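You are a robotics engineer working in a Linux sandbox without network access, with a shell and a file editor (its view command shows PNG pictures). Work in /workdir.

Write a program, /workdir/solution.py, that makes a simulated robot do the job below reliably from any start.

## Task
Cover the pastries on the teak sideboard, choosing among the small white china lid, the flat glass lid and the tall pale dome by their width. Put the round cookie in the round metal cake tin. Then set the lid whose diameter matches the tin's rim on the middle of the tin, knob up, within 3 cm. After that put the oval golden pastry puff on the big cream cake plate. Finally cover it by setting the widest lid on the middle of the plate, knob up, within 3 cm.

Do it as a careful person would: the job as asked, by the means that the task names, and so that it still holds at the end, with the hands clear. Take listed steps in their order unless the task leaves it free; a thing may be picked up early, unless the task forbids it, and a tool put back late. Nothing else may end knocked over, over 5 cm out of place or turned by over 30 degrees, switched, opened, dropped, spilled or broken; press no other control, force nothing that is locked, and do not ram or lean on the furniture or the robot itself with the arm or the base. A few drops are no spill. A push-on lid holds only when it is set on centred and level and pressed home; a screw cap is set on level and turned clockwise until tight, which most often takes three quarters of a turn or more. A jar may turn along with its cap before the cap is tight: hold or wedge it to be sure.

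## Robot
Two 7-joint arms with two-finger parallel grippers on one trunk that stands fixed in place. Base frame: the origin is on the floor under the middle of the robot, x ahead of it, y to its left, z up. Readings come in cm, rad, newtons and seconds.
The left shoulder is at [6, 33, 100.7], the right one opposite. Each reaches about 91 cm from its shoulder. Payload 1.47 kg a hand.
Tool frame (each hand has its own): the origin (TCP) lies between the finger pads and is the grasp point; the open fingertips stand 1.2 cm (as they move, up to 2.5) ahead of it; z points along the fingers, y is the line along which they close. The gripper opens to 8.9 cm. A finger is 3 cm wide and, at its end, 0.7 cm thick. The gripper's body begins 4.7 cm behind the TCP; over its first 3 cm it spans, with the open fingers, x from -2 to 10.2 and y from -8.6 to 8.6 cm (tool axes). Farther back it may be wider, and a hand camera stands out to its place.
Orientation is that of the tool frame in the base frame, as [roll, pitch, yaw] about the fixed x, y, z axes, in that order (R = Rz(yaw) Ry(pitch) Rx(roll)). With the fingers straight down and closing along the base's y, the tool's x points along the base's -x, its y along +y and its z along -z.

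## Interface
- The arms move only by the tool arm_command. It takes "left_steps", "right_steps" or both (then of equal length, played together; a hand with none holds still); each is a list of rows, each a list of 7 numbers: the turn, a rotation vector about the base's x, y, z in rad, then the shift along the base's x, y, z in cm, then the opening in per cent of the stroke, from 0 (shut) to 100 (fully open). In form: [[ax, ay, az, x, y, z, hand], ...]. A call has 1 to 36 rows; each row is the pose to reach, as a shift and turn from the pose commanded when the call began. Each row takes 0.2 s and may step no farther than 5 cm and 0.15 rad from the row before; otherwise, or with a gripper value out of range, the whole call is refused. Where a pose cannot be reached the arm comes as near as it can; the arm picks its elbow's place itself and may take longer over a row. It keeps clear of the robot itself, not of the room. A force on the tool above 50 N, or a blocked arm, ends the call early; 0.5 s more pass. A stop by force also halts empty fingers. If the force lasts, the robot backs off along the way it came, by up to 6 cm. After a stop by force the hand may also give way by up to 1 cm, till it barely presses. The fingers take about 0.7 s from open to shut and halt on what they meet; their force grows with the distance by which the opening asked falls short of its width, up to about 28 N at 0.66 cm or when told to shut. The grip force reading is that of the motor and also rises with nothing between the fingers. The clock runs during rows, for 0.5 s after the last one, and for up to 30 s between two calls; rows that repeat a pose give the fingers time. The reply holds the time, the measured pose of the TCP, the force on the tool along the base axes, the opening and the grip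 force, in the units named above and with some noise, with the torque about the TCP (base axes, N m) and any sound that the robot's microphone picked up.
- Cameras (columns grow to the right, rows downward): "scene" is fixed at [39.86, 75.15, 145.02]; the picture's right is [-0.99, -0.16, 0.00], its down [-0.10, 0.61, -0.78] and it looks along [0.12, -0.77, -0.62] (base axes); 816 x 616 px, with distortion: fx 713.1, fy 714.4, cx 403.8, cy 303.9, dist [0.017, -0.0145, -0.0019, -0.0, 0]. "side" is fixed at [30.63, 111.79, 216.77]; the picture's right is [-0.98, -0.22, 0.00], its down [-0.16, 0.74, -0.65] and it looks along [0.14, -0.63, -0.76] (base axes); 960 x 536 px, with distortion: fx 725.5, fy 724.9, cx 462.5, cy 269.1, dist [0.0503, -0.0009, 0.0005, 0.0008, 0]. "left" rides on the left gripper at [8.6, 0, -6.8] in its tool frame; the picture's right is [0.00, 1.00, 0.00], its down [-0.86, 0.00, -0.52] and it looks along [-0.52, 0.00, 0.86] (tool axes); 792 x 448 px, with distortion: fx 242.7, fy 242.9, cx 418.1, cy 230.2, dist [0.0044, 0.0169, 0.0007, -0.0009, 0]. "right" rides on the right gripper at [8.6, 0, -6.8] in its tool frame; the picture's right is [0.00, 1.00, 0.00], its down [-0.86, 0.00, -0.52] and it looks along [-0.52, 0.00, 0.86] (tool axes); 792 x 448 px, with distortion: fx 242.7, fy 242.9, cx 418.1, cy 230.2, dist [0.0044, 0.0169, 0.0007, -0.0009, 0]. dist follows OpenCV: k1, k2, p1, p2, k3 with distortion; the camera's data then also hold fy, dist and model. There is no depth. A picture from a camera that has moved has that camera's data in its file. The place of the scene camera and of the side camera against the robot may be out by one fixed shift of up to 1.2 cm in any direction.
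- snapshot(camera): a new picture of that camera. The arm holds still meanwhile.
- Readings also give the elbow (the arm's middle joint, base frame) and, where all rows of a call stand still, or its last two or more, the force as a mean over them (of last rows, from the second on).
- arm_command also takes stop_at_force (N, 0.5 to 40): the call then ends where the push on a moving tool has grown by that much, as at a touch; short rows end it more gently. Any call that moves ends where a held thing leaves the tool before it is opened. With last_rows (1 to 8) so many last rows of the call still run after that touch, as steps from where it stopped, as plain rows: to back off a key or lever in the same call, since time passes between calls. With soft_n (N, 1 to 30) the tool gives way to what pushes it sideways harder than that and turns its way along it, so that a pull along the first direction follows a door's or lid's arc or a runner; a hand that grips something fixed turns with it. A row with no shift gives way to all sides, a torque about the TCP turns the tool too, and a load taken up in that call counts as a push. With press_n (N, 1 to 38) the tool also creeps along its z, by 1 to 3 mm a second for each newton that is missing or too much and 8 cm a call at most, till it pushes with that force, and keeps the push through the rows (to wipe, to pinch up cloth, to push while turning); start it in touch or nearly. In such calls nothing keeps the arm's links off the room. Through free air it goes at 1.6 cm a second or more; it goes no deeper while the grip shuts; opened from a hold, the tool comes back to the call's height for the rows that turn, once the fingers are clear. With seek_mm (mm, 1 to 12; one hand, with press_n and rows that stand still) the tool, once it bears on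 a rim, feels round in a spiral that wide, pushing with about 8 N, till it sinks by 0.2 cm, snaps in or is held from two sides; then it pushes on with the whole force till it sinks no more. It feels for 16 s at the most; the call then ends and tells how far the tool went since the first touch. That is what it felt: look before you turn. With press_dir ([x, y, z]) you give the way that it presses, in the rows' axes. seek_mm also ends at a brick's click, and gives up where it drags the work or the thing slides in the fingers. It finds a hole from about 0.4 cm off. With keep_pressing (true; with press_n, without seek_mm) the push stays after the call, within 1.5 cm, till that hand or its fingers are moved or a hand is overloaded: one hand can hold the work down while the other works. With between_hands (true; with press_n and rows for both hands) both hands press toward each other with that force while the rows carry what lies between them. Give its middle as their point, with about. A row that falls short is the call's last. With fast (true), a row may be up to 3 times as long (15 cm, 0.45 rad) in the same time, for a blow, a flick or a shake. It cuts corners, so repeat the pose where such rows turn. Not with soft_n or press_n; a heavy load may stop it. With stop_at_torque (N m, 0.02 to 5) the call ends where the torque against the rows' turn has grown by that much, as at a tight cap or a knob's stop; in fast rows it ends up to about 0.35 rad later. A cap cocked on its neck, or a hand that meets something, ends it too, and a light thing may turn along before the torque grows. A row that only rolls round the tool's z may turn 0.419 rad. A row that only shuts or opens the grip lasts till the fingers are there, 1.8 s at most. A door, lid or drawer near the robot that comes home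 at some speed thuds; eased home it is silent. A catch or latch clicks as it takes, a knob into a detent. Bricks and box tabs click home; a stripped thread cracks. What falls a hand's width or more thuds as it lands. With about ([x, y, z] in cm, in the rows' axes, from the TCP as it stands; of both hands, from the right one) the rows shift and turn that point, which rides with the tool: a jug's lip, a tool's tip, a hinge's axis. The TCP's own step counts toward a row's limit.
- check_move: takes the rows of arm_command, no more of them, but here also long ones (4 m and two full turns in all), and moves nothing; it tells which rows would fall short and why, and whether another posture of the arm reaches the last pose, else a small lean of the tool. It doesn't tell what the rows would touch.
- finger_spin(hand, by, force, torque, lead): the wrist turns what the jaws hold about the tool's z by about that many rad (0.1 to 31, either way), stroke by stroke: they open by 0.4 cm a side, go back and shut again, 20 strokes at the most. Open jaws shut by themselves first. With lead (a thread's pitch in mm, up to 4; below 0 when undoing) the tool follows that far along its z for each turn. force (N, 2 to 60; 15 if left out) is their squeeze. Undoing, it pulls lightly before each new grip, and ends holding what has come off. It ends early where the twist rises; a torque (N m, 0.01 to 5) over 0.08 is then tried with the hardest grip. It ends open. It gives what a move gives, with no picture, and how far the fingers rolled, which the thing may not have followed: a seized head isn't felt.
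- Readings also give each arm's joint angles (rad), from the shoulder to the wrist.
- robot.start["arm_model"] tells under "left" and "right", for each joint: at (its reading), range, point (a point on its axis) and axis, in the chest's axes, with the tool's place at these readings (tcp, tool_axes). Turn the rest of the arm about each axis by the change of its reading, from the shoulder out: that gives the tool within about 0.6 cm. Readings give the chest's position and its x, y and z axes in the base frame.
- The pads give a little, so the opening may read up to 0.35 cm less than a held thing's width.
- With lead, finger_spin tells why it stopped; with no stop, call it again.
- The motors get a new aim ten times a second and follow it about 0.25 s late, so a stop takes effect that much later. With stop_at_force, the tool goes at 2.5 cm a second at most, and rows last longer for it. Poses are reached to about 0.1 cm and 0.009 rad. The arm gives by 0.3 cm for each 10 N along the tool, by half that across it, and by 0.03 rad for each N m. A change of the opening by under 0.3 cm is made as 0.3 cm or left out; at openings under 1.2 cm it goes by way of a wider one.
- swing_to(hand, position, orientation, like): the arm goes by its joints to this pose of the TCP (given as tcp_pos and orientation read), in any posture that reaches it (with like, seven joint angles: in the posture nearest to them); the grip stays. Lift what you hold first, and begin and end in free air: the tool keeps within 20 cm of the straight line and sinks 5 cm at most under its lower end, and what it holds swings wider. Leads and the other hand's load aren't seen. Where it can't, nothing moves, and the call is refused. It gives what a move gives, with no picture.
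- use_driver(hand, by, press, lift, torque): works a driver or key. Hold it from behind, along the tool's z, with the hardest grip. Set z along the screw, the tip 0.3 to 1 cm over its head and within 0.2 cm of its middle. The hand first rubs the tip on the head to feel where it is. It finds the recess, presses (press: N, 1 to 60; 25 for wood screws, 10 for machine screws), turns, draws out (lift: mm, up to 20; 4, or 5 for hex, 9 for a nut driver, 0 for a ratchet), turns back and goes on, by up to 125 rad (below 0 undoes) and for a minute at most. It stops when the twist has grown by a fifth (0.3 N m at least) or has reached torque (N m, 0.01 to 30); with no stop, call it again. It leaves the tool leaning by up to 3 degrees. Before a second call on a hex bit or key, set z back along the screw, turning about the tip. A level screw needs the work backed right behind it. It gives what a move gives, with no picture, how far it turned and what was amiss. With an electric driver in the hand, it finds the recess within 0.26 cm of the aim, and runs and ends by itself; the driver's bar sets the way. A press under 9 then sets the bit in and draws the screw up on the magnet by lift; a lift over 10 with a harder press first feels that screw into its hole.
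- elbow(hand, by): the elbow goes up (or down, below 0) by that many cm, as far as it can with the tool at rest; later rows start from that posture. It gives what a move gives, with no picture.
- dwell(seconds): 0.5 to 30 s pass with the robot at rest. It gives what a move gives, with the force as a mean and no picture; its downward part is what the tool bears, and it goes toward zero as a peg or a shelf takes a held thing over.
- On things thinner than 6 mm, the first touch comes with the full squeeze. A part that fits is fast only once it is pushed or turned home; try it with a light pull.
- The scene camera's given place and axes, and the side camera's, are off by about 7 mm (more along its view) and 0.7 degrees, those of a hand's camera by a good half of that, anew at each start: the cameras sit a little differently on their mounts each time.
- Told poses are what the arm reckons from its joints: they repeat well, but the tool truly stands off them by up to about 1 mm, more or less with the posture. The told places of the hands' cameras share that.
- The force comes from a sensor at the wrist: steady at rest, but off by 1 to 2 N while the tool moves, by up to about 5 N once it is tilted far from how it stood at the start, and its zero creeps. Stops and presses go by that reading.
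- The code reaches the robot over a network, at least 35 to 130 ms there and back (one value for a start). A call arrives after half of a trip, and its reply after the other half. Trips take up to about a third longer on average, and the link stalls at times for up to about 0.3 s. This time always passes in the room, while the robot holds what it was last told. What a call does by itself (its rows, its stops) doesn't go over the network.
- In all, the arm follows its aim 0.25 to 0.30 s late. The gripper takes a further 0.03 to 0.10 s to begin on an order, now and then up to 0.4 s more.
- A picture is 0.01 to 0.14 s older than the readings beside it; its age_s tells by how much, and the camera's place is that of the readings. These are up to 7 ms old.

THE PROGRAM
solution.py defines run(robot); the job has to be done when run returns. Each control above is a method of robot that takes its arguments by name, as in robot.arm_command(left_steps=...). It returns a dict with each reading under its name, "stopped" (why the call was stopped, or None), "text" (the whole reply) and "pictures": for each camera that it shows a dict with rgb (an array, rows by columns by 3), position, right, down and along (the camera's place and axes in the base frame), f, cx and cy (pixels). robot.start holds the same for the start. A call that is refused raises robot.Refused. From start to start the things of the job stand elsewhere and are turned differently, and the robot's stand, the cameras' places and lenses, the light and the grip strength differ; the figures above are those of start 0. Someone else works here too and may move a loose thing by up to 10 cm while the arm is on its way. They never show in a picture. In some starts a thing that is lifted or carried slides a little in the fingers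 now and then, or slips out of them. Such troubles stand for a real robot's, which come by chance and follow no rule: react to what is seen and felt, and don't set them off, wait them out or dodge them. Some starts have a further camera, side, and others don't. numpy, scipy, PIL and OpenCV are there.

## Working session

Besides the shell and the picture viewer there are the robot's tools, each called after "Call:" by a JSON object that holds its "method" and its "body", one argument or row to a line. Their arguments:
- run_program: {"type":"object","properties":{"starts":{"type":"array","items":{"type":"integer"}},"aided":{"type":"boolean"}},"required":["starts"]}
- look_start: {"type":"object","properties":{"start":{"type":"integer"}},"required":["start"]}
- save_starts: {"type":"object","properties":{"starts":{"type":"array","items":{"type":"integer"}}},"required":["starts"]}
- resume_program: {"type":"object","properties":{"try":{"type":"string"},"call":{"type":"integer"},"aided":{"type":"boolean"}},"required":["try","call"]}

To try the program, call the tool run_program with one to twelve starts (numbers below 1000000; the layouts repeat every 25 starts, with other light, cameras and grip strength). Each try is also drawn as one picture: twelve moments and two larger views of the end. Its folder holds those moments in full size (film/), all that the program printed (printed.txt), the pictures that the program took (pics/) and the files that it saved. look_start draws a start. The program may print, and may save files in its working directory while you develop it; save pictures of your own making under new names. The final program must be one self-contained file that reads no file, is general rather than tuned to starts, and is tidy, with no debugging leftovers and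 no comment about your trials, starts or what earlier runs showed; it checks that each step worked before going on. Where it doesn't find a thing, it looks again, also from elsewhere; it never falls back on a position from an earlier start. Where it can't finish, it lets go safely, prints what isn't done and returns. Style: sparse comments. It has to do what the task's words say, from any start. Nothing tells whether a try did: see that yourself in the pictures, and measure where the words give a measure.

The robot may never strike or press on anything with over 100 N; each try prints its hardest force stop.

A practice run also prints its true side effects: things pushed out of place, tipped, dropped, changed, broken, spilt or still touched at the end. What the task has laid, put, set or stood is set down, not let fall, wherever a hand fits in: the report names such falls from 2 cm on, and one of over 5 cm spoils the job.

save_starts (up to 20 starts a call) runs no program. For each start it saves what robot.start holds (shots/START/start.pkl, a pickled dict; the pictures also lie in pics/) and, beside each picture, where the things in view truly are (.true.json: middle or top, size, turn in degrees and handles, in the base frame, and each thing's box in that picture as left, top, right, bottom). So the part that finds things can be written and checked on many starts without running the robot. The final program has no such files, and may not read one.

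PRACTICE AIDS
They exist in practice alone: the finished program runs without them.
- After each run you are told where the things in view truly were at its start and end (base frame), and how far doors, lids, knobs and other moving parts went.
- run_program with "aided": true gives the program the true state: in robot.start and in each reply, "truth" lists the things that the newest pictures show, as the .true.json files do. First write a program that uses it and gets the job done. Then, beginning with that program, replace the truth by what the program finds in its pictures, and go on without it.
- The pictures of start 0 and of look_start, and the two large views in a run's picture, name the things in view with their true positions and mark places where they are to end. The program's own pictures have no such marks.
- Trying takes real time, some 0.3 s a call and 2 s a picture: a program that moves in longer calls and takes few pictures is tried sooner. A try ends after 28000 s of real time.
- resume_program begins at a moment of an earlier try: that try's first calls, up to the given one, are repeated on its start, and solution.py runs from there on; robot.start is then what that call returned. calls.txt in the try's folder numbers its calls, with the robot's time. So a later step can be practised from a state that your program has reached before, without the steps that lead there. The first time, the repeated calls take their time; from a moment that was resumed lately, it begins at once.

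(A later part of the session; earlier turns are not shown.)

```bash
cd /workdir; cat runs/013_start0/trace.txt | cut -c1-170
```

```text
   FIT dome v4 #0 1.19 (was 0.00) [ 71.77 -18.83  83.  ] yaw 0 lean [0. 0.] moved 0.0 err 0.9 tilt 0 cpu 0.6
   FIT glass lid v4 #0 0.97 (was 0.00) [78.54  1.33 83.  ] yaw 0 lean [0. 0.] moved 0.0 err 0.6 tilt 0 cpu 1.1
   FIT china lid v4 #0 1.50 (was 0.00) [51.93 42.46 83.  ] yaw 0 lean [0. 0.] moved 0.0  cpu 0.6
   FIT plate v4 #0 1.36 (was 0.00) [62.73 25.38 83.  ] yaw 0 lean [0. 0.] moved 0.0 err 0.5 tilt 0 cpu 0.4
   FIT tin v4 #0 0.72 (was 0.00) [58.67  0.24 83.  ] yaw 0 lean [0. 0.] moved 0.0 err 0.4 tilt 0 cpu 0.4
   FIT puff v4 #0 1.35 (was 0.00) [ 50.17 -23.45  83.  ] yaw 54 lean [0. 0.] moved 0.0 err 0.1 tilt 0 cpu 1.1
   FIT cookie v4 #0 1.44 (was 0.00) [ 52.87 -13.51  83.  ] yaw 0 lean [0. 0.] moved 0.0 err 0.3 tilt 0 cpu 0.4
#1 9.3 r n8 [ 27.26 -35.18 113.07] [ -0.   3. 160.] F[0.1, 0.0, 0.3] gap 8.88 0.1N  
#2 12.6 l n13 [ 46.78   8.94 114.41] [  0.   7. -92.] F[-0.3, 0.1, -0.5] gap 8.88 0.1N  
#3 15.8 l n13 [ 57.41   5.5  112.19] [ 0. 16. -3.] F[-0.4, 0.2, -0.4] gap 8.88 0.1N  
   FIT dome v1 #4 0.84 (was 0.27) [ 72.86 -19.29  83.  ] yaw 0 lean [0. 0.] moved 1.2 err 0.3 tilt 0 cpu 0.0
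   FIT glass lid v1 #4 0.74 (was 0.37) [78.84  0.9  83.  ] yaw 0 lean [0. 0.] moved 0.5 err 0.2 tilt 0 cpu 0.0
   FIT china lid v1 #4 1.07 (was 0.60) [51.9  41.44 83.  ] yaw 0 lean [0. 0.] moved 1.0  cpu 0.0
   FIT plate v1 #4 1.00 (was 0.52) [62.85 24.61 83.  ] yaw 0 lean [0. 0.] moved 0.8 err 0.4 tilt 0 cpu 0.0
   FIT tin v1 #4 0.64 (was 0.45) [58.82 -0.07 83.  ] yaw 0 lean [0. 0.] moved 0.3 err 0.2 tilt 0 cpu 0.0
   FIT puff v1 #4 0.92 (was 0.62) [ 50.03 -24.03  83.  ] yaw 63 lean [0. 0.] moved 0.6 err 0.6 tilt 0 cpu 0.0
   FIT cookie v1 #4 0.95 (was 0.73) [ 52.59 -14.17  83.  ] yaw 0 lean [0. 0.] moved 0.7 err 0.7 tilt 0 cpu 0.0
ROOM [ 45.21 -30.45   0.  ] -0.2 {'scene': array([-0.17, -0.43,  0.93]), 'right': array([-0.05,  0.14, -0.65]), 'left': array([-0.  , -0.09, -0.51]), 'side': array([ 1.04
PLAN cookie left cost 10.1 hd 35 tilt 1 roll 0 swing 0 short 0.0 aside [ 0.14 -0.31] span 4.9 skew 35 V [0. 0. 0. 0.] H 90.4 cpu 0.29
#5 20.3 l n10 [ 52.61 -14.55  95.27] [-0.  1. 34.] F[-0.2, -0.3, -0.4] gap 6.49 0.1N  
   FIT cookie v1 #6 0.82 (was 0.38) [ 53.01 -13.67  83.  ] yaw 0 lean [0. 0.] moved 0.6 err 0.1 tilt 0 cpu 0.0
   FIT puff v1 #6 0.46 (was 0.38) [ 50.44 -23.37  83.  ] yaw 45 lean [0. 0.] moved 0.8 err 0.2 tilt 0 cpu 0.2
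   FIT tin v1 #6 0.29 (was 0.22) [58.98 -0.13 83.  ] yaw 0 lean [0. 0.] moved 0.2 err 0.1 tilt 0 cpu 0.1
   FIT dome v1 #6 0.21 (was 0.19) [ 72.86 -18.88  83.  ] yaw 0 lean [0. 0.] moved 0.4 err 0.2 tilt 0 cpu 0.3
#7 24.4 l n3 [ 52.88 -13.81  88.34] [-0.  1. 34.] F[-0.1, 0.3, 0.0] gap 6.49 0.1N  
   FIT cookie v1 #8 0.80 (was 0.79) [ 53.07 -13.7   83.  ] yaw 0 lean [0. 0.] moved 0.1 err 0.1 tilt 0 cpu 0.0
#9 26.4 l n6 [ 53.04 -13.69  86.1 ] [-0.  1. 35.] F[0.0, 0.2, 0.0] gap 6.49 0.1N  
#10 28.5 l n8 [ 53.08 -13.68  84.99] [-0.  1. 34.] F[0.1, -0.1, 0.5] gap 6.49 0.0N in row 8 (left hand): the force on the tool changed by as much as was asked; the comman
#11 29.3 l n1 [ 53.05 -13.66  85.13] [-0.  1. 34.] F[0.1, 0.0, -0.3] gap 6.49 0.2N  
   FIT cookie v1 #12 0.71 (was 0.65) [ 53.18 -13.75  83.  ] yaw 0 lean [0. 0.] moved 0.1 err 0.1 tilt 0 cpu 0.0
#13 31.1 l n1 [ 53.08 -13.67  85.28] [-0.  1. 34.] F[-1.3, 1.4, 3.3] gap 4.99 10.9N  
#14 32.3 l n3 [ 52.93 -13.74  86.21] [-0.  1. 35.] F[-0.3, 0.2, -0.6] gap 4.99 11.0N  
#15 34.1 l n6 [ 53.12 -13.77  92.76] [ 0.  1. 34.] F[0.2, 0.0, -0.5] gap 4.99 10.9N  
   FIT tin v3 #18 0.68 (was 0.61) [58.64 -0.09 83.  ] yaw 0 lean [0. 0.] moved 0.2 err 0.4 tilt 0 cpu 0.3
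#19 36.6 l n6 [58.66 -0.11 92.61] [ 0.  1. 35.] F[-0.5, 0.0, -0.4] gap 4.99 10.4N  
   FIT tin v3 #22 0.45 (was 0.41) [58.55 -0.11 83.  ] yaw 0 lean [0. 0.] moved 0.3 err 0.5 tilt 0 cpu 0.3
#23 40.1 l n11 [58.75 -0.13 87.48] [ 0.  1. 35.] F[-0.1, 0.1, -0.3] gap 4.99 10.6N  
#24 42.3 l n10 [58.77 -0.09 85.61] [ 0.  1. 35.] F[0.4, 0.3, 0.2] gap 4.99 10.3N in row 8 (left hand): the force on the tool changed by as much as was asked; the commande
#25 43.2 l n1 [58.76 -0.09 85.6 ] [ 0.  1. 35.] F[-0.1, 0.2, 0.0] gap 5.96 0.1N  
#26 44.4 l n3 [58.67 -0.18 95.56] [ 0.  1. 35.] F[0.1, -0.2, -0.7] gap 5.96 0.1N  
   FIT cookie v3 #29 1.33 (was 1.23) [58.66 -0.29 83.3 ] yaw 1 lean [0. 0.] moved 0.3 err 0.2 tilt 0 cpu 0.3
   FIT tin v3 #29 0.57 (was 0.55) [58.66 -0.14 83.  ] yaw 0 lean [0. 0.] moved 0.2 err 0.4 tilt 0 cpu 0.3
PLAN glass lid left cost 10.6 hd -7 tilt 47 roll 0 swing 2 short 0.1 aside [ 0.14 -0.44] span 3.5 skew -7 V [-0.8  5.  -7.6 18. ] H 91.4 cpu 0.27
#30 48.2 l n9 [73.98  1.08 96.44] [-0. 46. -7.] F[0.2, -0.4, -0.1] gap 5.96 0.1N  
   FIT glass lid v1 #31 0.75 (was 0.67) [79.02  0.99 83.  ] yaw 0 lean [0. 0.] moved 0.2 err 0.0 tilt 0 cpu 0.0
   FIT cookie v1 #31 0.13 (was -0.00) [68.73  7.46 83.  ] yaw 0 lean [0. 0.] moved 12.7 err 12.6 tilt 0 cpu 0.1
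   FIT tin v1 #31 0.16 (was 0.14) [59.11  0.17 83.  ] yaw 0 lean [0. 0.] moved 0.4 err 0.2 tilt 0 cpu 0.1
   FIT plate v1 #31 0.25 (was 0.24) [62.97 24.56 83.  ] yaw 0 lean [0. 0.] moved 0.1 err 0.4 tilt 0 cpu 0.1
   FIT dome v1 #31 0.28 (was 0.12) [ 83.47 -16.14  83.  ] yaw 0 lean [0. 0.] moved 11.1 err 11.1 tilt 0 cpu 0.4
#32 52.2 l n2 [76.95  1.2  90.74] [-0. 47. -7.] F[0.5, 0.0, 0.0] gap 5.96 0.1N  
   FIT glass lid v1 #33 0.71 (was 0.67) [79.09  1.   83.  ] yaw 0 lean [0. 0.] moved 0.1 err 0.1 tilt 0 cpu 0.0
#34 54.4 l n7 [78.41  1.07 88.35] [-0. 47. -6.] F[0.5, 0.0, -0.2] gap 5.96 0.0N  
   FIT glass lid v1 #35 0.60 (was 0.55) [78.99  1.12 83.  ] yaw 0 lean [0. 0.] moved 0.2 err 0.1 tilt 0 cpu 0.0
#36 56.2 l n1 [78.39  1.08 88.33] [-0. 47. -6.] F[-0.4, 0.2, -0.1] gap 3.56 27.8N  
#37 57.4 l n3 [78.5   1.16 89.32] [-0. 46. -7.] F[0.3, -0.2, -2.8] gap 3.56 27.7N  
#38 61.9 l n19 [70.47 18.83 96.77] [-0. 46. -7.] F[0.4, 0.2, -2.7] gap 3.56 27.4N  
   FIT tin v3 #41 0.21 (was 0.19) [58.88  0.18 83.  ] yaw 0 lean [0. 0.] moved 0.3 err 0.2 tilt 0 cpu 0.4
#42 65.3 l n10 [58.14  0.01 96.73] [ 1. 47. -5.] F[0.7, -0.1, -2.6] gap 3.56 27.3N  
   FIT tin v3 #45 0.15 (was 0.11) [58.63 -0.29 83.  ] yaw 0 lean [0. 0.] moved 0.3 err 0.5 tilt 0 cpu 0.3
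#46 67.0 l n2 [58.1  -0.   96.02] [ 1. 47. -5.] F[0.5, 0.0, -2.5] gap 3.56 28.3N  
#47 69.4 l n10 [58.16 -0.04 94.4 ] [ 0. 47. -4.] F[0.2, -0.4, -2.3] gap 3.56 27.1N in row 9 (left hand): the force on the tool changed by as much as was asked; the comman
#48 70.5 l n1 [58.08 -0.   94.4 ] [ 0. 47. -4.] F[0.2, -0.3, -0.1] gap 5.57 0.2N  
#49 71.7 l n3 [ 54.4    0.29 102.78] [ 0. 46. -4.] F[0.4, -0.3, -0.2] gap 5.57 0.0N  
   FIT glass lid v3 #52 1.04 (was 1.02) [58.77 -0.13 89.  ] yaw 2 lean [0. 0.] moved 0.1 err 0.1 tilt 0 cpu 0.8
PLAN puff left cost 16.0 hd 64 tilt -24 roll -6 swing 46 short 0.0 aside [-0.38  1.25] span 3.8 skew 1 V [-1.1  1.3 -6.2  6.9] H 91.0 cpu 0.44
#53 77.2 l n15 [ 50.29 -19.68  95.72] [ -6. -25.  65.] F[0.6, 0.1, 0.3] gap 5.57 0.0N  
   FIT puff v1 #54 0.89 (was 0.74) [ 50.15 -23.86  83.  ] yaw 61 lean [0. 0.] moved 0.2 err 0.4 tilt 0 cpu 0.0
   FIT dome v1 #54 0.13 (was 0.11) [ 72.91 -18.92  83.  ] yaw 0 lean [0. 0.] moved 0.4 err 0.2 tilt 0 cpu 0.3
#55 81.1 l n3 [ 50.36 -22.49  89.  ] [ -6. -24.  64.] F[0.2, 0.3, 0.2] gap 5.57 0.1N  
   FIT puff v1 #56 0.69 (was 0.63) [ 50.25 -23.76  83.  ] yaw 62 lean [0. 0.] moved 0.1 err 0.3 tilt 0 cpu 0.0
#57 83.2 l n7 [ 50.25 -23.15  86.31] [ -6. -25.  65.] F[-0.4, -0.4, 0.5] gap 5.57 0.0N  
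   FIT puff v1 #58 0.63 (was 0.50) [ 50.26 -23.87  83.  ] yaw 72 lean [0. 0.] moved 0.1 err 0.4 tilt 0 cpu 0.0
#59 85.2 l n1 [ 50.25 -23.16  86.34] [ -6. -25.  65.] F[0.0, 0.5, 0.4] gap 3.84 10.3N  
#60 86.9 l n2 [ 50.3  -23.19  87.26] [ -6. -24.  64.] F[0.1, 0.1, 0.1] gap 3.84 10.5N  
#61 90.2 l n10 [ 43.95 -16.43  94.31] [ -6. -24.  64.] F[0.2, 0.3, -0.4] gap 3.84 10.2N  
   FIT plate v3 #64 1.40 (was 1.38) [62.96 24.53 83.  ] yaw 0 lean [0. 0.] moved 0.1 err 0.5 tilt 0 cpu 0.1
#65 95.2 l n19 [62.48 25.09 94.2 ] [ -6. -25. 110.] F[0.1, -0.2, -0.1] gap 3.84 10.2N  
   FIT plate v3 #68 0.88 (was 0.87) [63.02 24.64 83.  ] yaw 0 lean [0. 0.] moved 0.2 err 0.4 tilt 0 cpu 0.3
#69 98.6 l n11 [62.42 25.09 89.1 ] [ -6. -25. 110.] F[0.2, 0.2, -0.2] gap 3.84 10.1N  
#70 101.0 l n10 [62.53 25.08 87.19] [ -6. -25. 110.] F[0.3, 0.4, 0.5] gap 3.84 10.7N in row 9 (left hand): the force on the tool changed by as much as was asked; the comm
#71 102.0 l n1 [62.52 25.08 87.18] [ -6. -25. 110.] F[0.4, 0.3, 0.3] gap 4.83 0.0N  
#72 103.4 l n3 [61.26 26.86 96.69] [ -6. -25. 110.] F[0.2, 0.2, 0.1] gap 4.83 0.1N  
   FIT puff v3 #75 0.68 (was 0.40) [62.96 25.1  84.1 ] yaw 100 lean [0. 0.] moved 0.5 err 0.4 tilt 0 cpu 1.0
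   FIT plate v3 #75 0.96 (was 0.90) [63.04 24.95 83.  ] yaw 0 lean [0. 0.] moved 0.4 err 0.1 tilt 0 cpu 0.1
PLAN dome left cost 2.4 hd -11 tilt 47 roll 0 swing 5 short 0.0 aside [-0.56  0.26] span 2.4 skew -11 V [-5.   0.2 -3.1  1.3] H 94.8 cpu 0.50
#76 110.5 l n21 [ 67.33 -18.05 104.93] [ -0.  47. -11.] F[0.5, 0.4, 0.0] gap 4.83 0.2N  
   FIT dome v1 #77 1.04 (was 0.82) [ 72.67 -19.06  83.  ] yaw 0 lean [0. 0.] moved 0.3 err 0.1 tilt 0 cpu 0.0
   FIT glass lid v1 #77 0.18 (was 0.16) [58.61 -0.01 89.  ] yaw 0 lean [0. 0.] moved 0.2 err 0.1 tilt 0 cpu 0.3
#78 114.3 l n2 [ 70.59 -18.62  99.07] [ -0.  47. -11.] F[0.3, -0.2, 0.1] gap 4.83 0.1N  
   FIT dome v1 #79 0.96 (was 0.94) [ 72.82 -19.01  83.  ] yaw 0 lean [0. 0.] moved 0.2 err 0.1 tilt 0 cpu 0.0
#80 116.6 l n7 [ 72.12 -18.94  96.7 ] [  0.  47. -11.] F[0.0, 0.2, 0.2] gap 4.83 0.1N  
   FIT dome v1 #81 0.88 (was 0.86) [ 72.72 -18.96  83.  ] yaw 0 lean [0. 0.] moved 0.1 err 0.1 tilt 0 cpu 0.0
#82 118.0 l n1 [ 72.12 -18.93  96.71] [  0.  47. -11.] F[-0.1, -0.3, 0.6] gap 2.53 27.7N  
#83 119.2 l n3 [ 72.12 -18.82  97.84] [ -0.  46. -11.] F[0.2, 0.3, -1.9] gap 2.53 27.1N  
#84 121.9 l n11 [ 68.96 -17.89 108.49] [  0.  47. -11.] F[0.5, -0.2, -1.6] gap 2.53 28.1N  
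   FIT plate v3 #87 1.44 (was 1.41) [62.97 24.54 83.  ] yaw 0 lean [0. 0.] moved 0.1 err 0.5 tilt 0 cpu 0.1
#88 126.8 l n18 [ 62.06  24.75 108.59] [-0. 47. -6.] F[0.8, 0.4, -1.8] gap 2.53 28.1N  
   FIT plate v3 #91 0.87 (was 0.87) [62.92 24.6  83.  ] yaw 0 lean [0. 0.] moved 0.1 err 0.4 tilt 0 cpu 0.3
#92 131.6 l n18 [62.1  24.69 99.6 ] [-0. 47. -6.] F[-0.1, 0.2, -1.6] gap 2.53 27.2N  
#93 134.1 l n10 [62.01 24.72 97.82] [-0. 47. -6.] F[0.2, 0.3, -1.1] gap 2.53 28.3N in row 10 (left hand): the force on the tool changed by as much as was asked; the comma
#94 135.1 l n1 [62.09 24.72 97.85] [-0. 47. -6.] F[0.4, 0.0, 0.1] gap 4.55 0.1N  
#95 136.5 l n3 [ 58.45  25.08 106.35] [ 0. 47. -6.] F[0.3, -0.1, -0.1] gap 4.55 0.1N  
   FIT dome v3 #98 0.95 (was 0.85) [62.35 24.36 84.1 ] yaw 5 lean [0. 0.] moved 0.5 err 0.3 tilt 1 cpu 0.8
#99 140.2 l n8 [ 58.07   5.18 112.11] [-0. 16. -3.] F[0.4, 0.9, 0.3] gap 4.55 0.1N  
   FIT glass lid v3 #102 1.22 (was 1.16) [58.64 -0.17 89.  ] yaw 2 lean [0. 0.] moved 0.1 err 0.1 tilt 0 cpu 0.1
   FIT dome v3 #102 1.14 (was 1.13) [62.33 24.32 84.1 ] yaw 5 lean [0. 0.] moved 0.0 err 0.4 tilt 1 cpu 0.1
```

View /workdir/runs/013_start0/film.png

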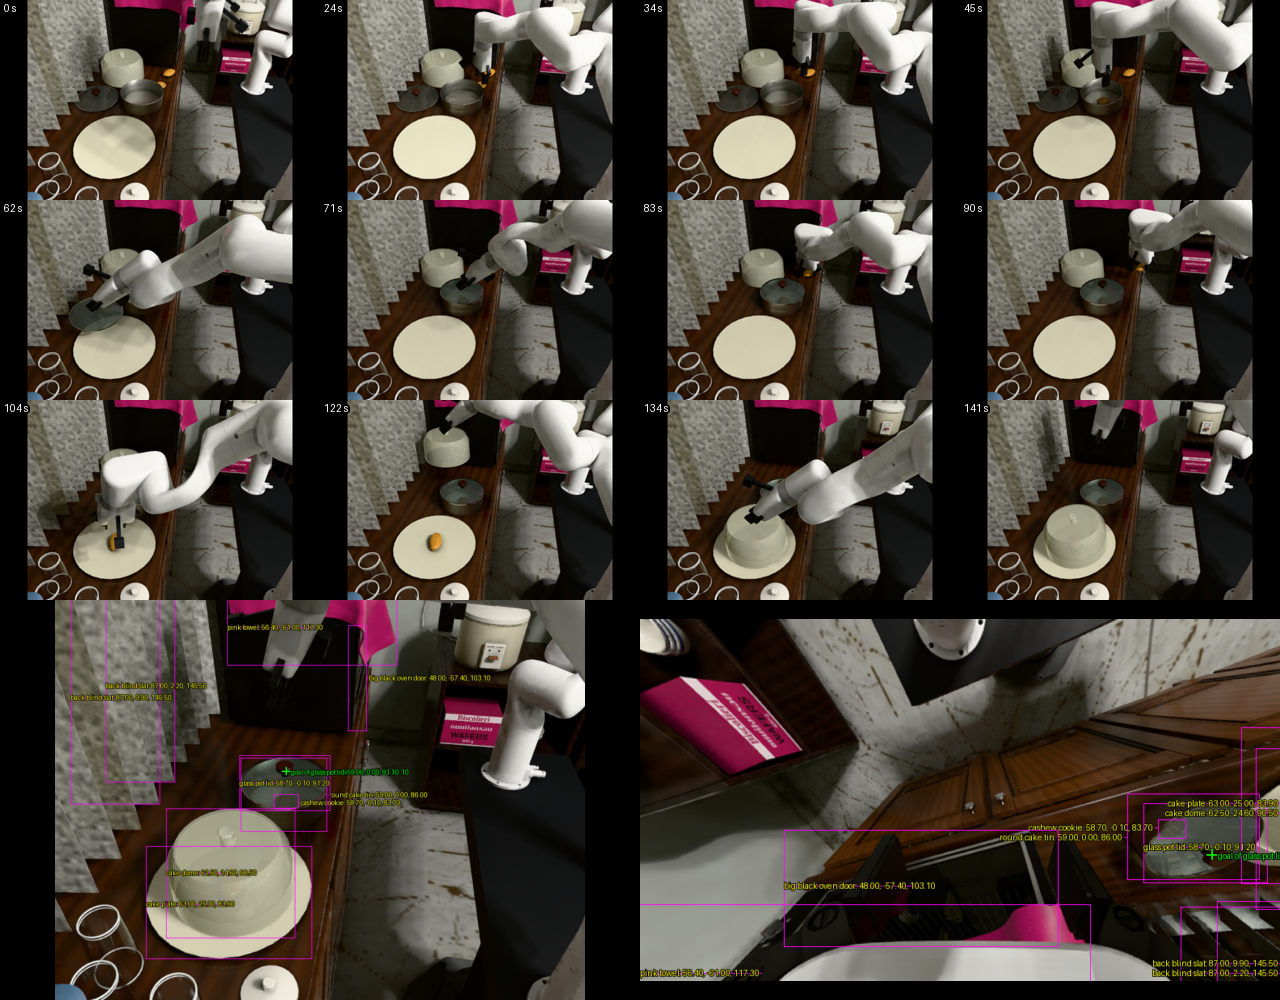

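```bash
cd /workdir; cat > tr.sh <<'EOF'
#!/bin/bash
# short digest of a trace
for r in "$@"; do echo "== $r"; awk '/^PLAN/ || /^Try/ || /^Stop/ || /^DRAW/ || /^SEEK/ {print substr($0,1,130)} /FIT/ { m=0; for(i=1;i<=NF;i++){ if($i=="moved") m=$(i+1); } c=0; for(i=1;i<=NF;i++) if($i=="(was") c=$(i-1); if (m>1.5 && c>0.33 && $0 !~ /#0 /) print substr($0,1,150) } /^#/ { if (($0 ~ /gap/) && ($0 ~ / n1 /) ) { g=$0; sub(/.*gap /,"",g); split(g,a," "); f=a[2]+0; if (f>1.5) print $1, "close", a[1], a[2] } if ($0 ~ /left the|blocked|fell|above 50|exceed/) print substr($0,1,170) }' runs/$r/trace.txt; done
EOF
chmod +x tr.sh; ./tr.sh 013_start37; cat runs/013_start37/printed.txt | head
```

```text
== 013_start37
PLAN cookie left cost 57.4 hd 2 tilt 18 roll 0 swing -6 short 0.1 aside [-0.35  0.46] span 4.9 skew 2 V [2.4 2.3 2.3 2.2] H 90.4 c
PLAN    binds s9:0.3@3/b4 s15:0.0@2/b20 miss 0.02 @ 7 of 11
PLAN cookie right cost 226.9 hd -68 tilt 25 roll 0 swing 2 short 0.0 aside [-0.23  0.77] span 4.9 skew -68 V [2.4 2.3 2.3 2.2] H 9
PLAN    binds s2:0.2@2/b31 s8:-0.6@2/b13 s9:0.7@8/b15 s15:0.6@3/b0 miss 0.04 @ 6 of 11
PLAN cookie left cost 43.4 hd -196 tilt -14 roll 0 swing 4 short 0.4 aside [-1.74  1.64] span 4.9 skew -16 V [2.4 2.3 2.3 2.2] H 9
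PLAN    binds s8:0.7@2/b2 s9:0.3@8/b20 miss 0.03 @ 2 of 11
PLAN cookie left cost 36.4 hd -195 tilt -15 roll 0 swing 0 short 0.3 aside [-0.99  0.83] span 4.9 skew -15 V [1.3 1.  1.3 1. ] H 9
PLAN cookie right cost 126.7 hd -70 tilt 25 roll 0 swing 36 short 0.2 aside [3.36 2.29] span 4.9 skew -70 V [1.3 1.  1.3 1. ] H 90
PLAN    binds s2:0.8@2/b31 s8:-0.1@2/b13 s9:0.5@8/b15 s15:0.6@3/b5 miss 0.02 @ 7 of 11
#19 close 4.84 8.0N
PLAN glass lid left cost 13.4 hd -7 tilt 46 roll 0 swing 0 short 0.0 aside [0.01 0.08] span 3.5 skew -7 V [-0.8  5.  -7.7 18. ] H 
#43 close 3.56 27.9N
PLAN puff left cost 11.1 hd -76 tilt 24 roll -2 swing 39 short 0.0 aside [0.33 2.54] span 3.8 skew 1 V [-3.6  3.4 -4.5  4.4] H 91.
#66 close 3.64 4.4N
#67 close 3.36 6.8N
PLAN dome left cost 0.3 hd -36 tilt 51 roll 0 swing -1 short 0.0 aside [ 0.37 -0.11] span 2.4 skew -36 V [-4.6  0.  -2.6  1. ] H 9
#90 close 2.56 27.6N
```

Call:
{"method": "run_program", "body": {
  "starts": [35,46,48,44,29,10],
  "aided": true
}}

```text
start 35: the program ran to its end; ended at 141 s after 102 calls; force stops 0; side effects: none; picture: runs/014_start35/film.png
truly, at the start (base frame, cm): cashew cookie middle [28.6, -43.6, 83.4], turned 121.0 degrees; round cake tin middle [45.3, -38.2, 86.0], turned -135.0 degrees; glass pot lid middle [60.1, -51.6, 85.2], turned -135.0 degrees; curry puff middle [22.4, -50.3, 84.3], turned 108.0 degrees; cake plate middle [65.8, -23.3, 83.9], turned -135.0 degrees; cake dome middle [41.6, -61.3, 89.5], turned -135.0 degrees; back blind slat middle [55.8, -67.2, 145.5], turned to 0.0 degrees (shut -2.0, open 70.0); back blind slat middle [50.4, -72.6, 145.5], turned to 0.0 degrees (shut -2.0, open 70.0); back blind slat middle [61.2, -61.8, 145.5], turned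 to 0.0 degrees (shut -2.0, open 70.0); back blind slat middle [45.0, -78.0, 145.5], turned to 0.0 degrees (shut -2.0, open 70.0); back blind slat middle [66.6, -56.4, 145.5], turned to 0.0 degrees (shut -2.0, open 70.0); back blind slat middle [39.6, -83.4, 145.5], turned to 0.0 degrees (shut -2.0, open 70.0); back blind slat middle [72.1, -51.0, 145.5], turned to 0.0 degrees (shut -2.0, open 70.0)
truly, at the end (base frame, cm): cashew cookie middle [45.3, -38.3, 83.7], turned -161.0 degrees; round cake tin middle [45.3, -38.2, 86.0], turned -135.0 degrees; glass pot lid middle [45.4, -38.1, 91.2], turned 151.0 degrees; curry puff middle [65.9, -23.7, 85.1], turned -162.0 degrees; cake plate middle [65.8, -23.3, 83.9], turned -135.0 degrees; cake dome middle [65.9, -23.5, 90.5], turned -125.0 degrees; back blind slat middle [66.6, -56.4, 145.5], turned to 0.0 degrees (shut -2.0, open 70.0)
truly, parts that move: back blind slat turns from -2 (shut) to 70 (open) degrees: 0 at the start, 0 to 0 on the way, 0 at the end; back blind slat turns from -2 (shut) to 70 (open) degrees: 0 at the start, 0 to 0 on the way, 0 at the end; back blind slat turns from -2 (shut) to 70 (open) degrees: 0 at the start, 0 to 0 on the way, 0 at the end; back blind slat turns from -2 (shut) to 70 (open) degrees: 0 at the start, 0 to 0 on the way, 0 at the end; back blind slat turns from -2 (shut) to 70 (open) degrees: 0 at the start, 0 to 0 on the way, 0 at the end; back blind slat turns from -2 (shut) to 70 (open) degrees: 0 at the start, 0 to 0 on the way, 0 at the end; back blind slat turns from -2 (shut) to 70 (open) degrees: 0 at the start, 0 to 0 on the way, 0 at the end; big black oven door turns from 0 (shut) to 88 (open) degrees: 0 at the start, 0 to 0 on the way, 0 at the end

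start 46: the program ran to its end; ended at 176 s after 133 calls; force stops 0; side effects: none; picture: runs/014_start46/film.png
truly, at the start (base frame, cm): cashew cookie middle [52.6, -20.1, 83.4], turned -178.0 degrees; round cake tin middle [54.0, -5.0, 86.0], turned -90.0 degrees; glass pot lid middle [74.0, -4.0, 85.2], turned -90.0 degrees; curry puff middle [51.7, -30.4, 84.3], turned 166.0 degrees; cake plate middle [58.0, 20.0, 83.9], turned -90.0 degrees; cake dome middle [67.7, -24.0, 89.5], turned -90.0 degrees; china mug lid middle [47.0, 37.0, 84.5], turned -90.0 degrees; drinking glass middle [56.0, 45.0, 88.8], turned -90.0 degrees; big black oven door middle [43.0, -62.4, 103.1], turned to 0.0 degrees (shut 0.0, open 88.0); drinking glass middle [70.0, 37.0, 88.8], turned -90.0 degrees
truly, at the end (base frame, cm): cashew cookie middle [54.2, -5.1, 83.7], turned -179.0 degrees; round cake tin middle [54.0, -5.0, 86.0], turned -90.0 degrees; glass pot lid middle [54.1, -4.9, 91.2], turned -85.0 degrees; cake plate middle [58.0, 20.0, 83.9], turned -90.0 degrees; cake dome middle [57.9, 20.2, 90.5], turned -90.0 degrees; big black oven door middle [43.0, -62.4, 103.1], turned to 0.0 degrees (shut 0.0, open 88.0); pink towel middle [51.4, -66.0, 117.3], its own corners [[40.9, -33.8, 103.7], [42.0, -100.9, 104.9], [72.2, -98.2, 113.3], [72.1, -34.3, 113.0]], 69% lying open; back blind slat middle [82.0, -2.8, 145.5], turned to 0.0 degrees (shut -2.0, open 70.0); back blind slat middle [82.0, 4.9, 145.5], turned to 0.0 degrees (shut -2.0, open 70.0)
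truly, parts that move: big black oven door turns from 0 (shut) to 88 (open) degrees: 0 at the start, 0 to 0 on the way, 0 at the end; back blind slat turns from -2 (shut) to 70 (open) degrees: 0 at the start, 0 to 0 on the way, 0 at the end; back blind slat turns from -2 (shut) to 70 (open) degrees: 0 at the start, 0 to 0 on the way, 0 at the end; teak sideboard eighth door turns from 0 (shut) to 100 (open) degrees: 0 at the start, 0 to 0 on the way, 0 at the end; back blind slat turns from -2 (shut) to 70 (open) degrees: 0 at the start, 0 to 0 on the way, 0 at the end; back blind slat turns from -2 (shut) to 70 (open) degrees: 0 at the start, 0 to 0 on the way, 0 at the end; back blind slat turns from -2 (shut) to 70 (open) degrees: 0 at the start, 0 to 0 on the way, 0 at the end; back blind slat turns from -2 (shut) to 70 (open) degrees: 0 at the start, 0 to 0 on the way, 0 at the end
Trying again: the puff slipped out
Trying again: the dome slipped out

start 48: the program ran to its end; ended at 155 s after 115 calls; force stops 0; side effects: none; picture: runs/014_start48/film.png
truly, at the start (base frame, cm): cashew cookie middle [49.4, -11.3, 83.4], turned 24.0 degrees; round cake tin middle [59.0, 5.0, 86.0], turned -90.0 degrees; glass pot lid middle [79.0, 6.0, 85.2], turned -90.0 degrees; curry puff middle [58.4, -18.5, 84.3], turned 75.0 degrees; cake plate middle [63.0, 30.0, 83.9], turned -90.0 degrees; cake dome middle [72.7, -14.0, 89.5], turned -90.0 degrees; china mug lid middle [52.0, 47.0, 84.5], turned -90.0 degrees; drinking glass middle [61.0, 55.0, 88.8], turned -90.0 degrees; big black oven door middle [48.0, -52.4, 103.1], turned to 0.0 degrees (shut 0.0, open 88.0)
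truly, at the end (base frame, cm): cashew cookie middle [59.1, 5.2, 83.7], turned 28.0 degrees; round cake tin middle [59.0, 5.0, 86.0], turned -90.0 degrees; glass pot lid middle [59.2, 5.0, 91.2], turned -85.0 degrees; cake plate middle [63.0, 30.0, 83.9], turned -90.0 degrees; cake dome middle [63.2, 29.8, 90.5], turned -89.0 degrees; big black oven door middle [48.0, -52.4, 103.1], turned to 0.0 degrees (shut 0.0, open 88.0); pink towel middle [56.4, -56.0, 117.3], its own corners [[46.2, -24.0, 103.6], [47.1, -90.9, 104.9], [77.2, -88.2, 113.3], [77.1, -24.3, 113.0]], 68% lying open; back blind slat middle [87.0, 7.2, 145.5], turned to 0.0 degrees (shut -2.0, open 70.0); back blind slat middle [87.0, 14.9, 145.5], turned to 0.0 degrees (shut -2.0, open 70.0)
truly, parts that move: big black oven door turns from 0 (shut) to 88 (open) degrees: 0 at the start, 0 to 0 on the way, 0 at the end; back blind slat turns from -2 (shut) to 70 (open) degrees: 0 at the start, 0 to 0 on the way, 0 at the end; back blind slat turns from -2 (shut) to 70 (open) degrees: 0 at the start, 0 to 0 on the way, 0 at the end; back blind slat turns from -2 (shut) to 70 (open) degrees: 0 at the start, 0 to 0 on the way, 0 at the end; teak sideboard eighth door turns from 0 (shut) to 100 (open) degrees: 0 at the start, 0 to 0 on the way, 0 at the end; back blind slat turns from -2 (shut) to 70 (open) degrees: 0 at the start, 0 to 0 on the way, 0 at the end; back blind slat turns from -2 (shut) to 70 (open) degrees: 0 at the start, 0 to 0 on the way, 0 at the end; back blind slat turns from -2 (shut) to 70 (open) degrees: 0 at the start, 0 to 0 on the way, 0 at the end

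start 44: the program ran to its end; ended at 158 s after 110 calls; force stops 0; side effects: none; picture: runs/014_start44/film.png
truly, at the start (base frame, cm): cashew cookie middle [65.7, -14.2, 83.4], turned 70.0 degrees; round cake tin middle [69.0, 0.0, 86.0], turned -90.0 degrees; glass pot lid middle [89.0, 1.0, 85.2], turned -90.0 degrees; curry puff middle [64.0, -25.0, 84.3], turned -90.0 degrees; cake plate middle [73.0, 25.0, 83.9], turned -90.0 degrees; cake dome middle [82.7, -19.0, 89.5], turned -90.0 degrees; china mug lid middle [62.0, 42.0, 84.5], turned -90.0 degrees
truly, at the end (base frame, cm): cashew cookie middle [69.0, 0.2, 83.7], turned 70.0 degrees; round cake tin middle [69.0, 0.0, 86.0], turned -90.0 degrees; glass pot lid middle [69.0, 0.3, 91.2], turned -91.0 degrees; curry puff middle [73.0, 25.1, 85.1], turned -31.0 degrees; cake plate middle [73.0, 25.0, 83.9], turned -90.0 degrees; cake dome middle [73.1, 25.0, 90.5], turned -5.0 degrees
truly, parts that move: big black oven door turns from 0 (shut) to 88 (open) degrees: 0 at the start, 0 to 0 on the way, 0 at the end; teak sideboard eighth door turns from 0 (shut) to 100 (open) degrees: 0 at the start, 0 to 0 on the way, 0 at the end; back blind slat turns from -2 (shut) to 70 (open) degrees: 0 at the start, 0 to 0 on the way, 0 at the end; back blind slat turns from -2 (shut) to 70 (open) degrees: 0 at the start, 0 to 0 on the way, 0 at the end; back blind slat turns from -2 (shut) to 70 (open) degrees: 0 at the start, 0 to 0 on the way, 0 at the end; back blind slat turns from -2 (shut) to 70 (open) degrees: 0 at the start, 0 to 0 on the way, 0 at the end; back blind slat turns from -2 (shut) to 70 (open) degrees: 0 at the start, 0 to 0 on the way, 0 at the end

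start 29: the program ran to its end; ended at 141 s after 103 calls; force stops 0; side effects: none; picture: runs/014_start29/film.png
truly, at the start (base frame, cm): cashew cookie middle [55.5, -15.0, 83.4], turned 9.0 degrees; round cake tin middle [59.0, 0.0, 86.0], turned -90.0 degrees; glass pot lid middle [79.0, 1.0, 85.2], turned -90.0 degrees; curry puff middle [56.5, -23.3, 84.3], turned 142.0 degrees; cake plate middle [63.0, 25.0, 83.9], turned -90.0 degrees; cake dome middle [72.7, -19.0, 89.5], turned -90.0 degrees; china mug lid middle [52.0, 42.0, 84.5], turned -90.0 degrees
truly, at the end (base frame, cm): cashew cookie middle [58.9, 0.1, 83.7], turned 7.0 degrees; round cake tin middle [59.0, 0.0, 86.0], turned -90.0 degrees; glass pot lid middle [58.9, 0.1, 91.2], turned -85.0 degrees; cake plate middle [63.0, 25.0, 83.9], turned -90.0 degrees; cake dome middle [62.8, 24.8, 90.5], turned -87.0 degrees; big black oven door middle [48.0, -57.4, 103.1], turned to 0.0 degrees (shut 0.0, open 88.0); pink towel middle [56.4, -61.0, 117.3], its own corners [[45.9, -28.8, 103.7], [47.0, -95.9, 104.9], [77.2, -93.2, 113.3], [77.1, -29.3, 113.0]], 69% lying open; back blind slat middle [87.0, 2.2, 145.5], turned to 0.0 degrees (shut -2.0, open 70.0); back blind slat middle [87.0, 9.9, 145.5], turned to 0.0 degrees (shut -2.0, open 70.0)
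truly, parts that move: big black oven door turns from 0 (shut) to 88 (open) degrees: 0 at the start, 0 to 0 on the way, 0 at the end; back blind slat turns from -2 (shut) to 70 (open) degrees: 0 at the start, 0 to 0 on the way, 0 at the end; back blind slat turns from -2 (shut) to 70 (open) degrees: 0 at the start, 0 to 0 on the way, 0 at the end; teak sideboard eighth door turns from 0 (shut) to 100 (open) degrees: 0 at the start, 0 to 0 on the way, 0 at the end; back blind slat turns from -2 (shut) to 70 (open) degrees: 0 at the start, 0 to 0 on the way, 0 at the end; back blind slat turns from -2 (shut) to 70 (open) degrees: 0 at the start, 0 to 0 on the way, 0 at the end; back blind slat turns from -2 (shut) to 70 (open) degrees: 0 at the start, 0 to 0 on the way, 0 at the end; back blind slat turns from -2 (shut) to 70 (open) degrees: 0 at the start, 0 to 0 on the way, 0 at the end

start 10: the program ran to its end; ended at 138 s after 102 calls; force stops 0; side effects: none; picture: runs/014_start10/film.png
truly, at the start (base frame, cm): cashew cookie middle [28.6, -43.6, 83.4], turned 121.0 degrees; round cake tin middle [45.3, -38.2, 86.0], turned -135.0 degrees; glass pot lid middle [60.1, -51.6, 85.2], turned -135.0 degrees; curry puff middle [22.4, -50.3, 84.3], turned 108.0 degrees; cake plate middle [65.8, -23.3, 83.9], turned -135.0 degrees; cake dome middle [41.6, -61.3, 89.5], turned -135.0 degrees; china mug lid middle [70.0, -3.5, 84.5], turned -135.0 degrees; drinking glass middle [82.0, -4.2, 88.8], turned -135.0 degrees
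truly, at the end (base frame, cm): cashew cookie middle [45.3, -38.0, 83.7], turned -177.0 degrees; round cake tin middle [45.3, -38.2, 86.0], turned -135.0 degrees; glass pot lid middle [45.3, -37.9, 91.2], turned 147.0 degrees; cake plate middle [65.8, -23.3, 83.9], turned -135.0 degrees; cake dome middle [65.8, -23.4, 90.5], turned -70.0 degrees
truly, parts that move: big black oven door turns from 0 (shut) to 88 (open) degrees: 0 at the start, 0 to 0 on the way, 0 at the end; teak sideboard eighth door turns from 0 (shut) to 100 (open) degrees: 0 at the start, 0 to 0 on the way, 0 at the end; back blind slat turns from -2 (shut) to 70 (open) degrees: 0 at the start, 0 to 0 on the way, 0 at the end; back blind slat turns from -2 (shut) to 70 (open) degrees: 0 at the start, 0 to 0 on the way, 0 at the end; back blind slat turns from -2 (shut) to 70 (open) degrees: 0 at the start, 0 to 0 on the way, 0 at the end; back blind slat turns from -2 (shut) to 70 (open) degrees: 0 at the start, 0 to 0 on the way, 0 at the end; back blind slat turns from -2 (shut) to 70 (open) degrees: 0 at the start, 0 to 0 on the way, 0 at the end; back blind slat turns from -2 (shut) to 70 (open) degrees: 0 at the start, 0 to 0 on the way, 0 at the end
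```

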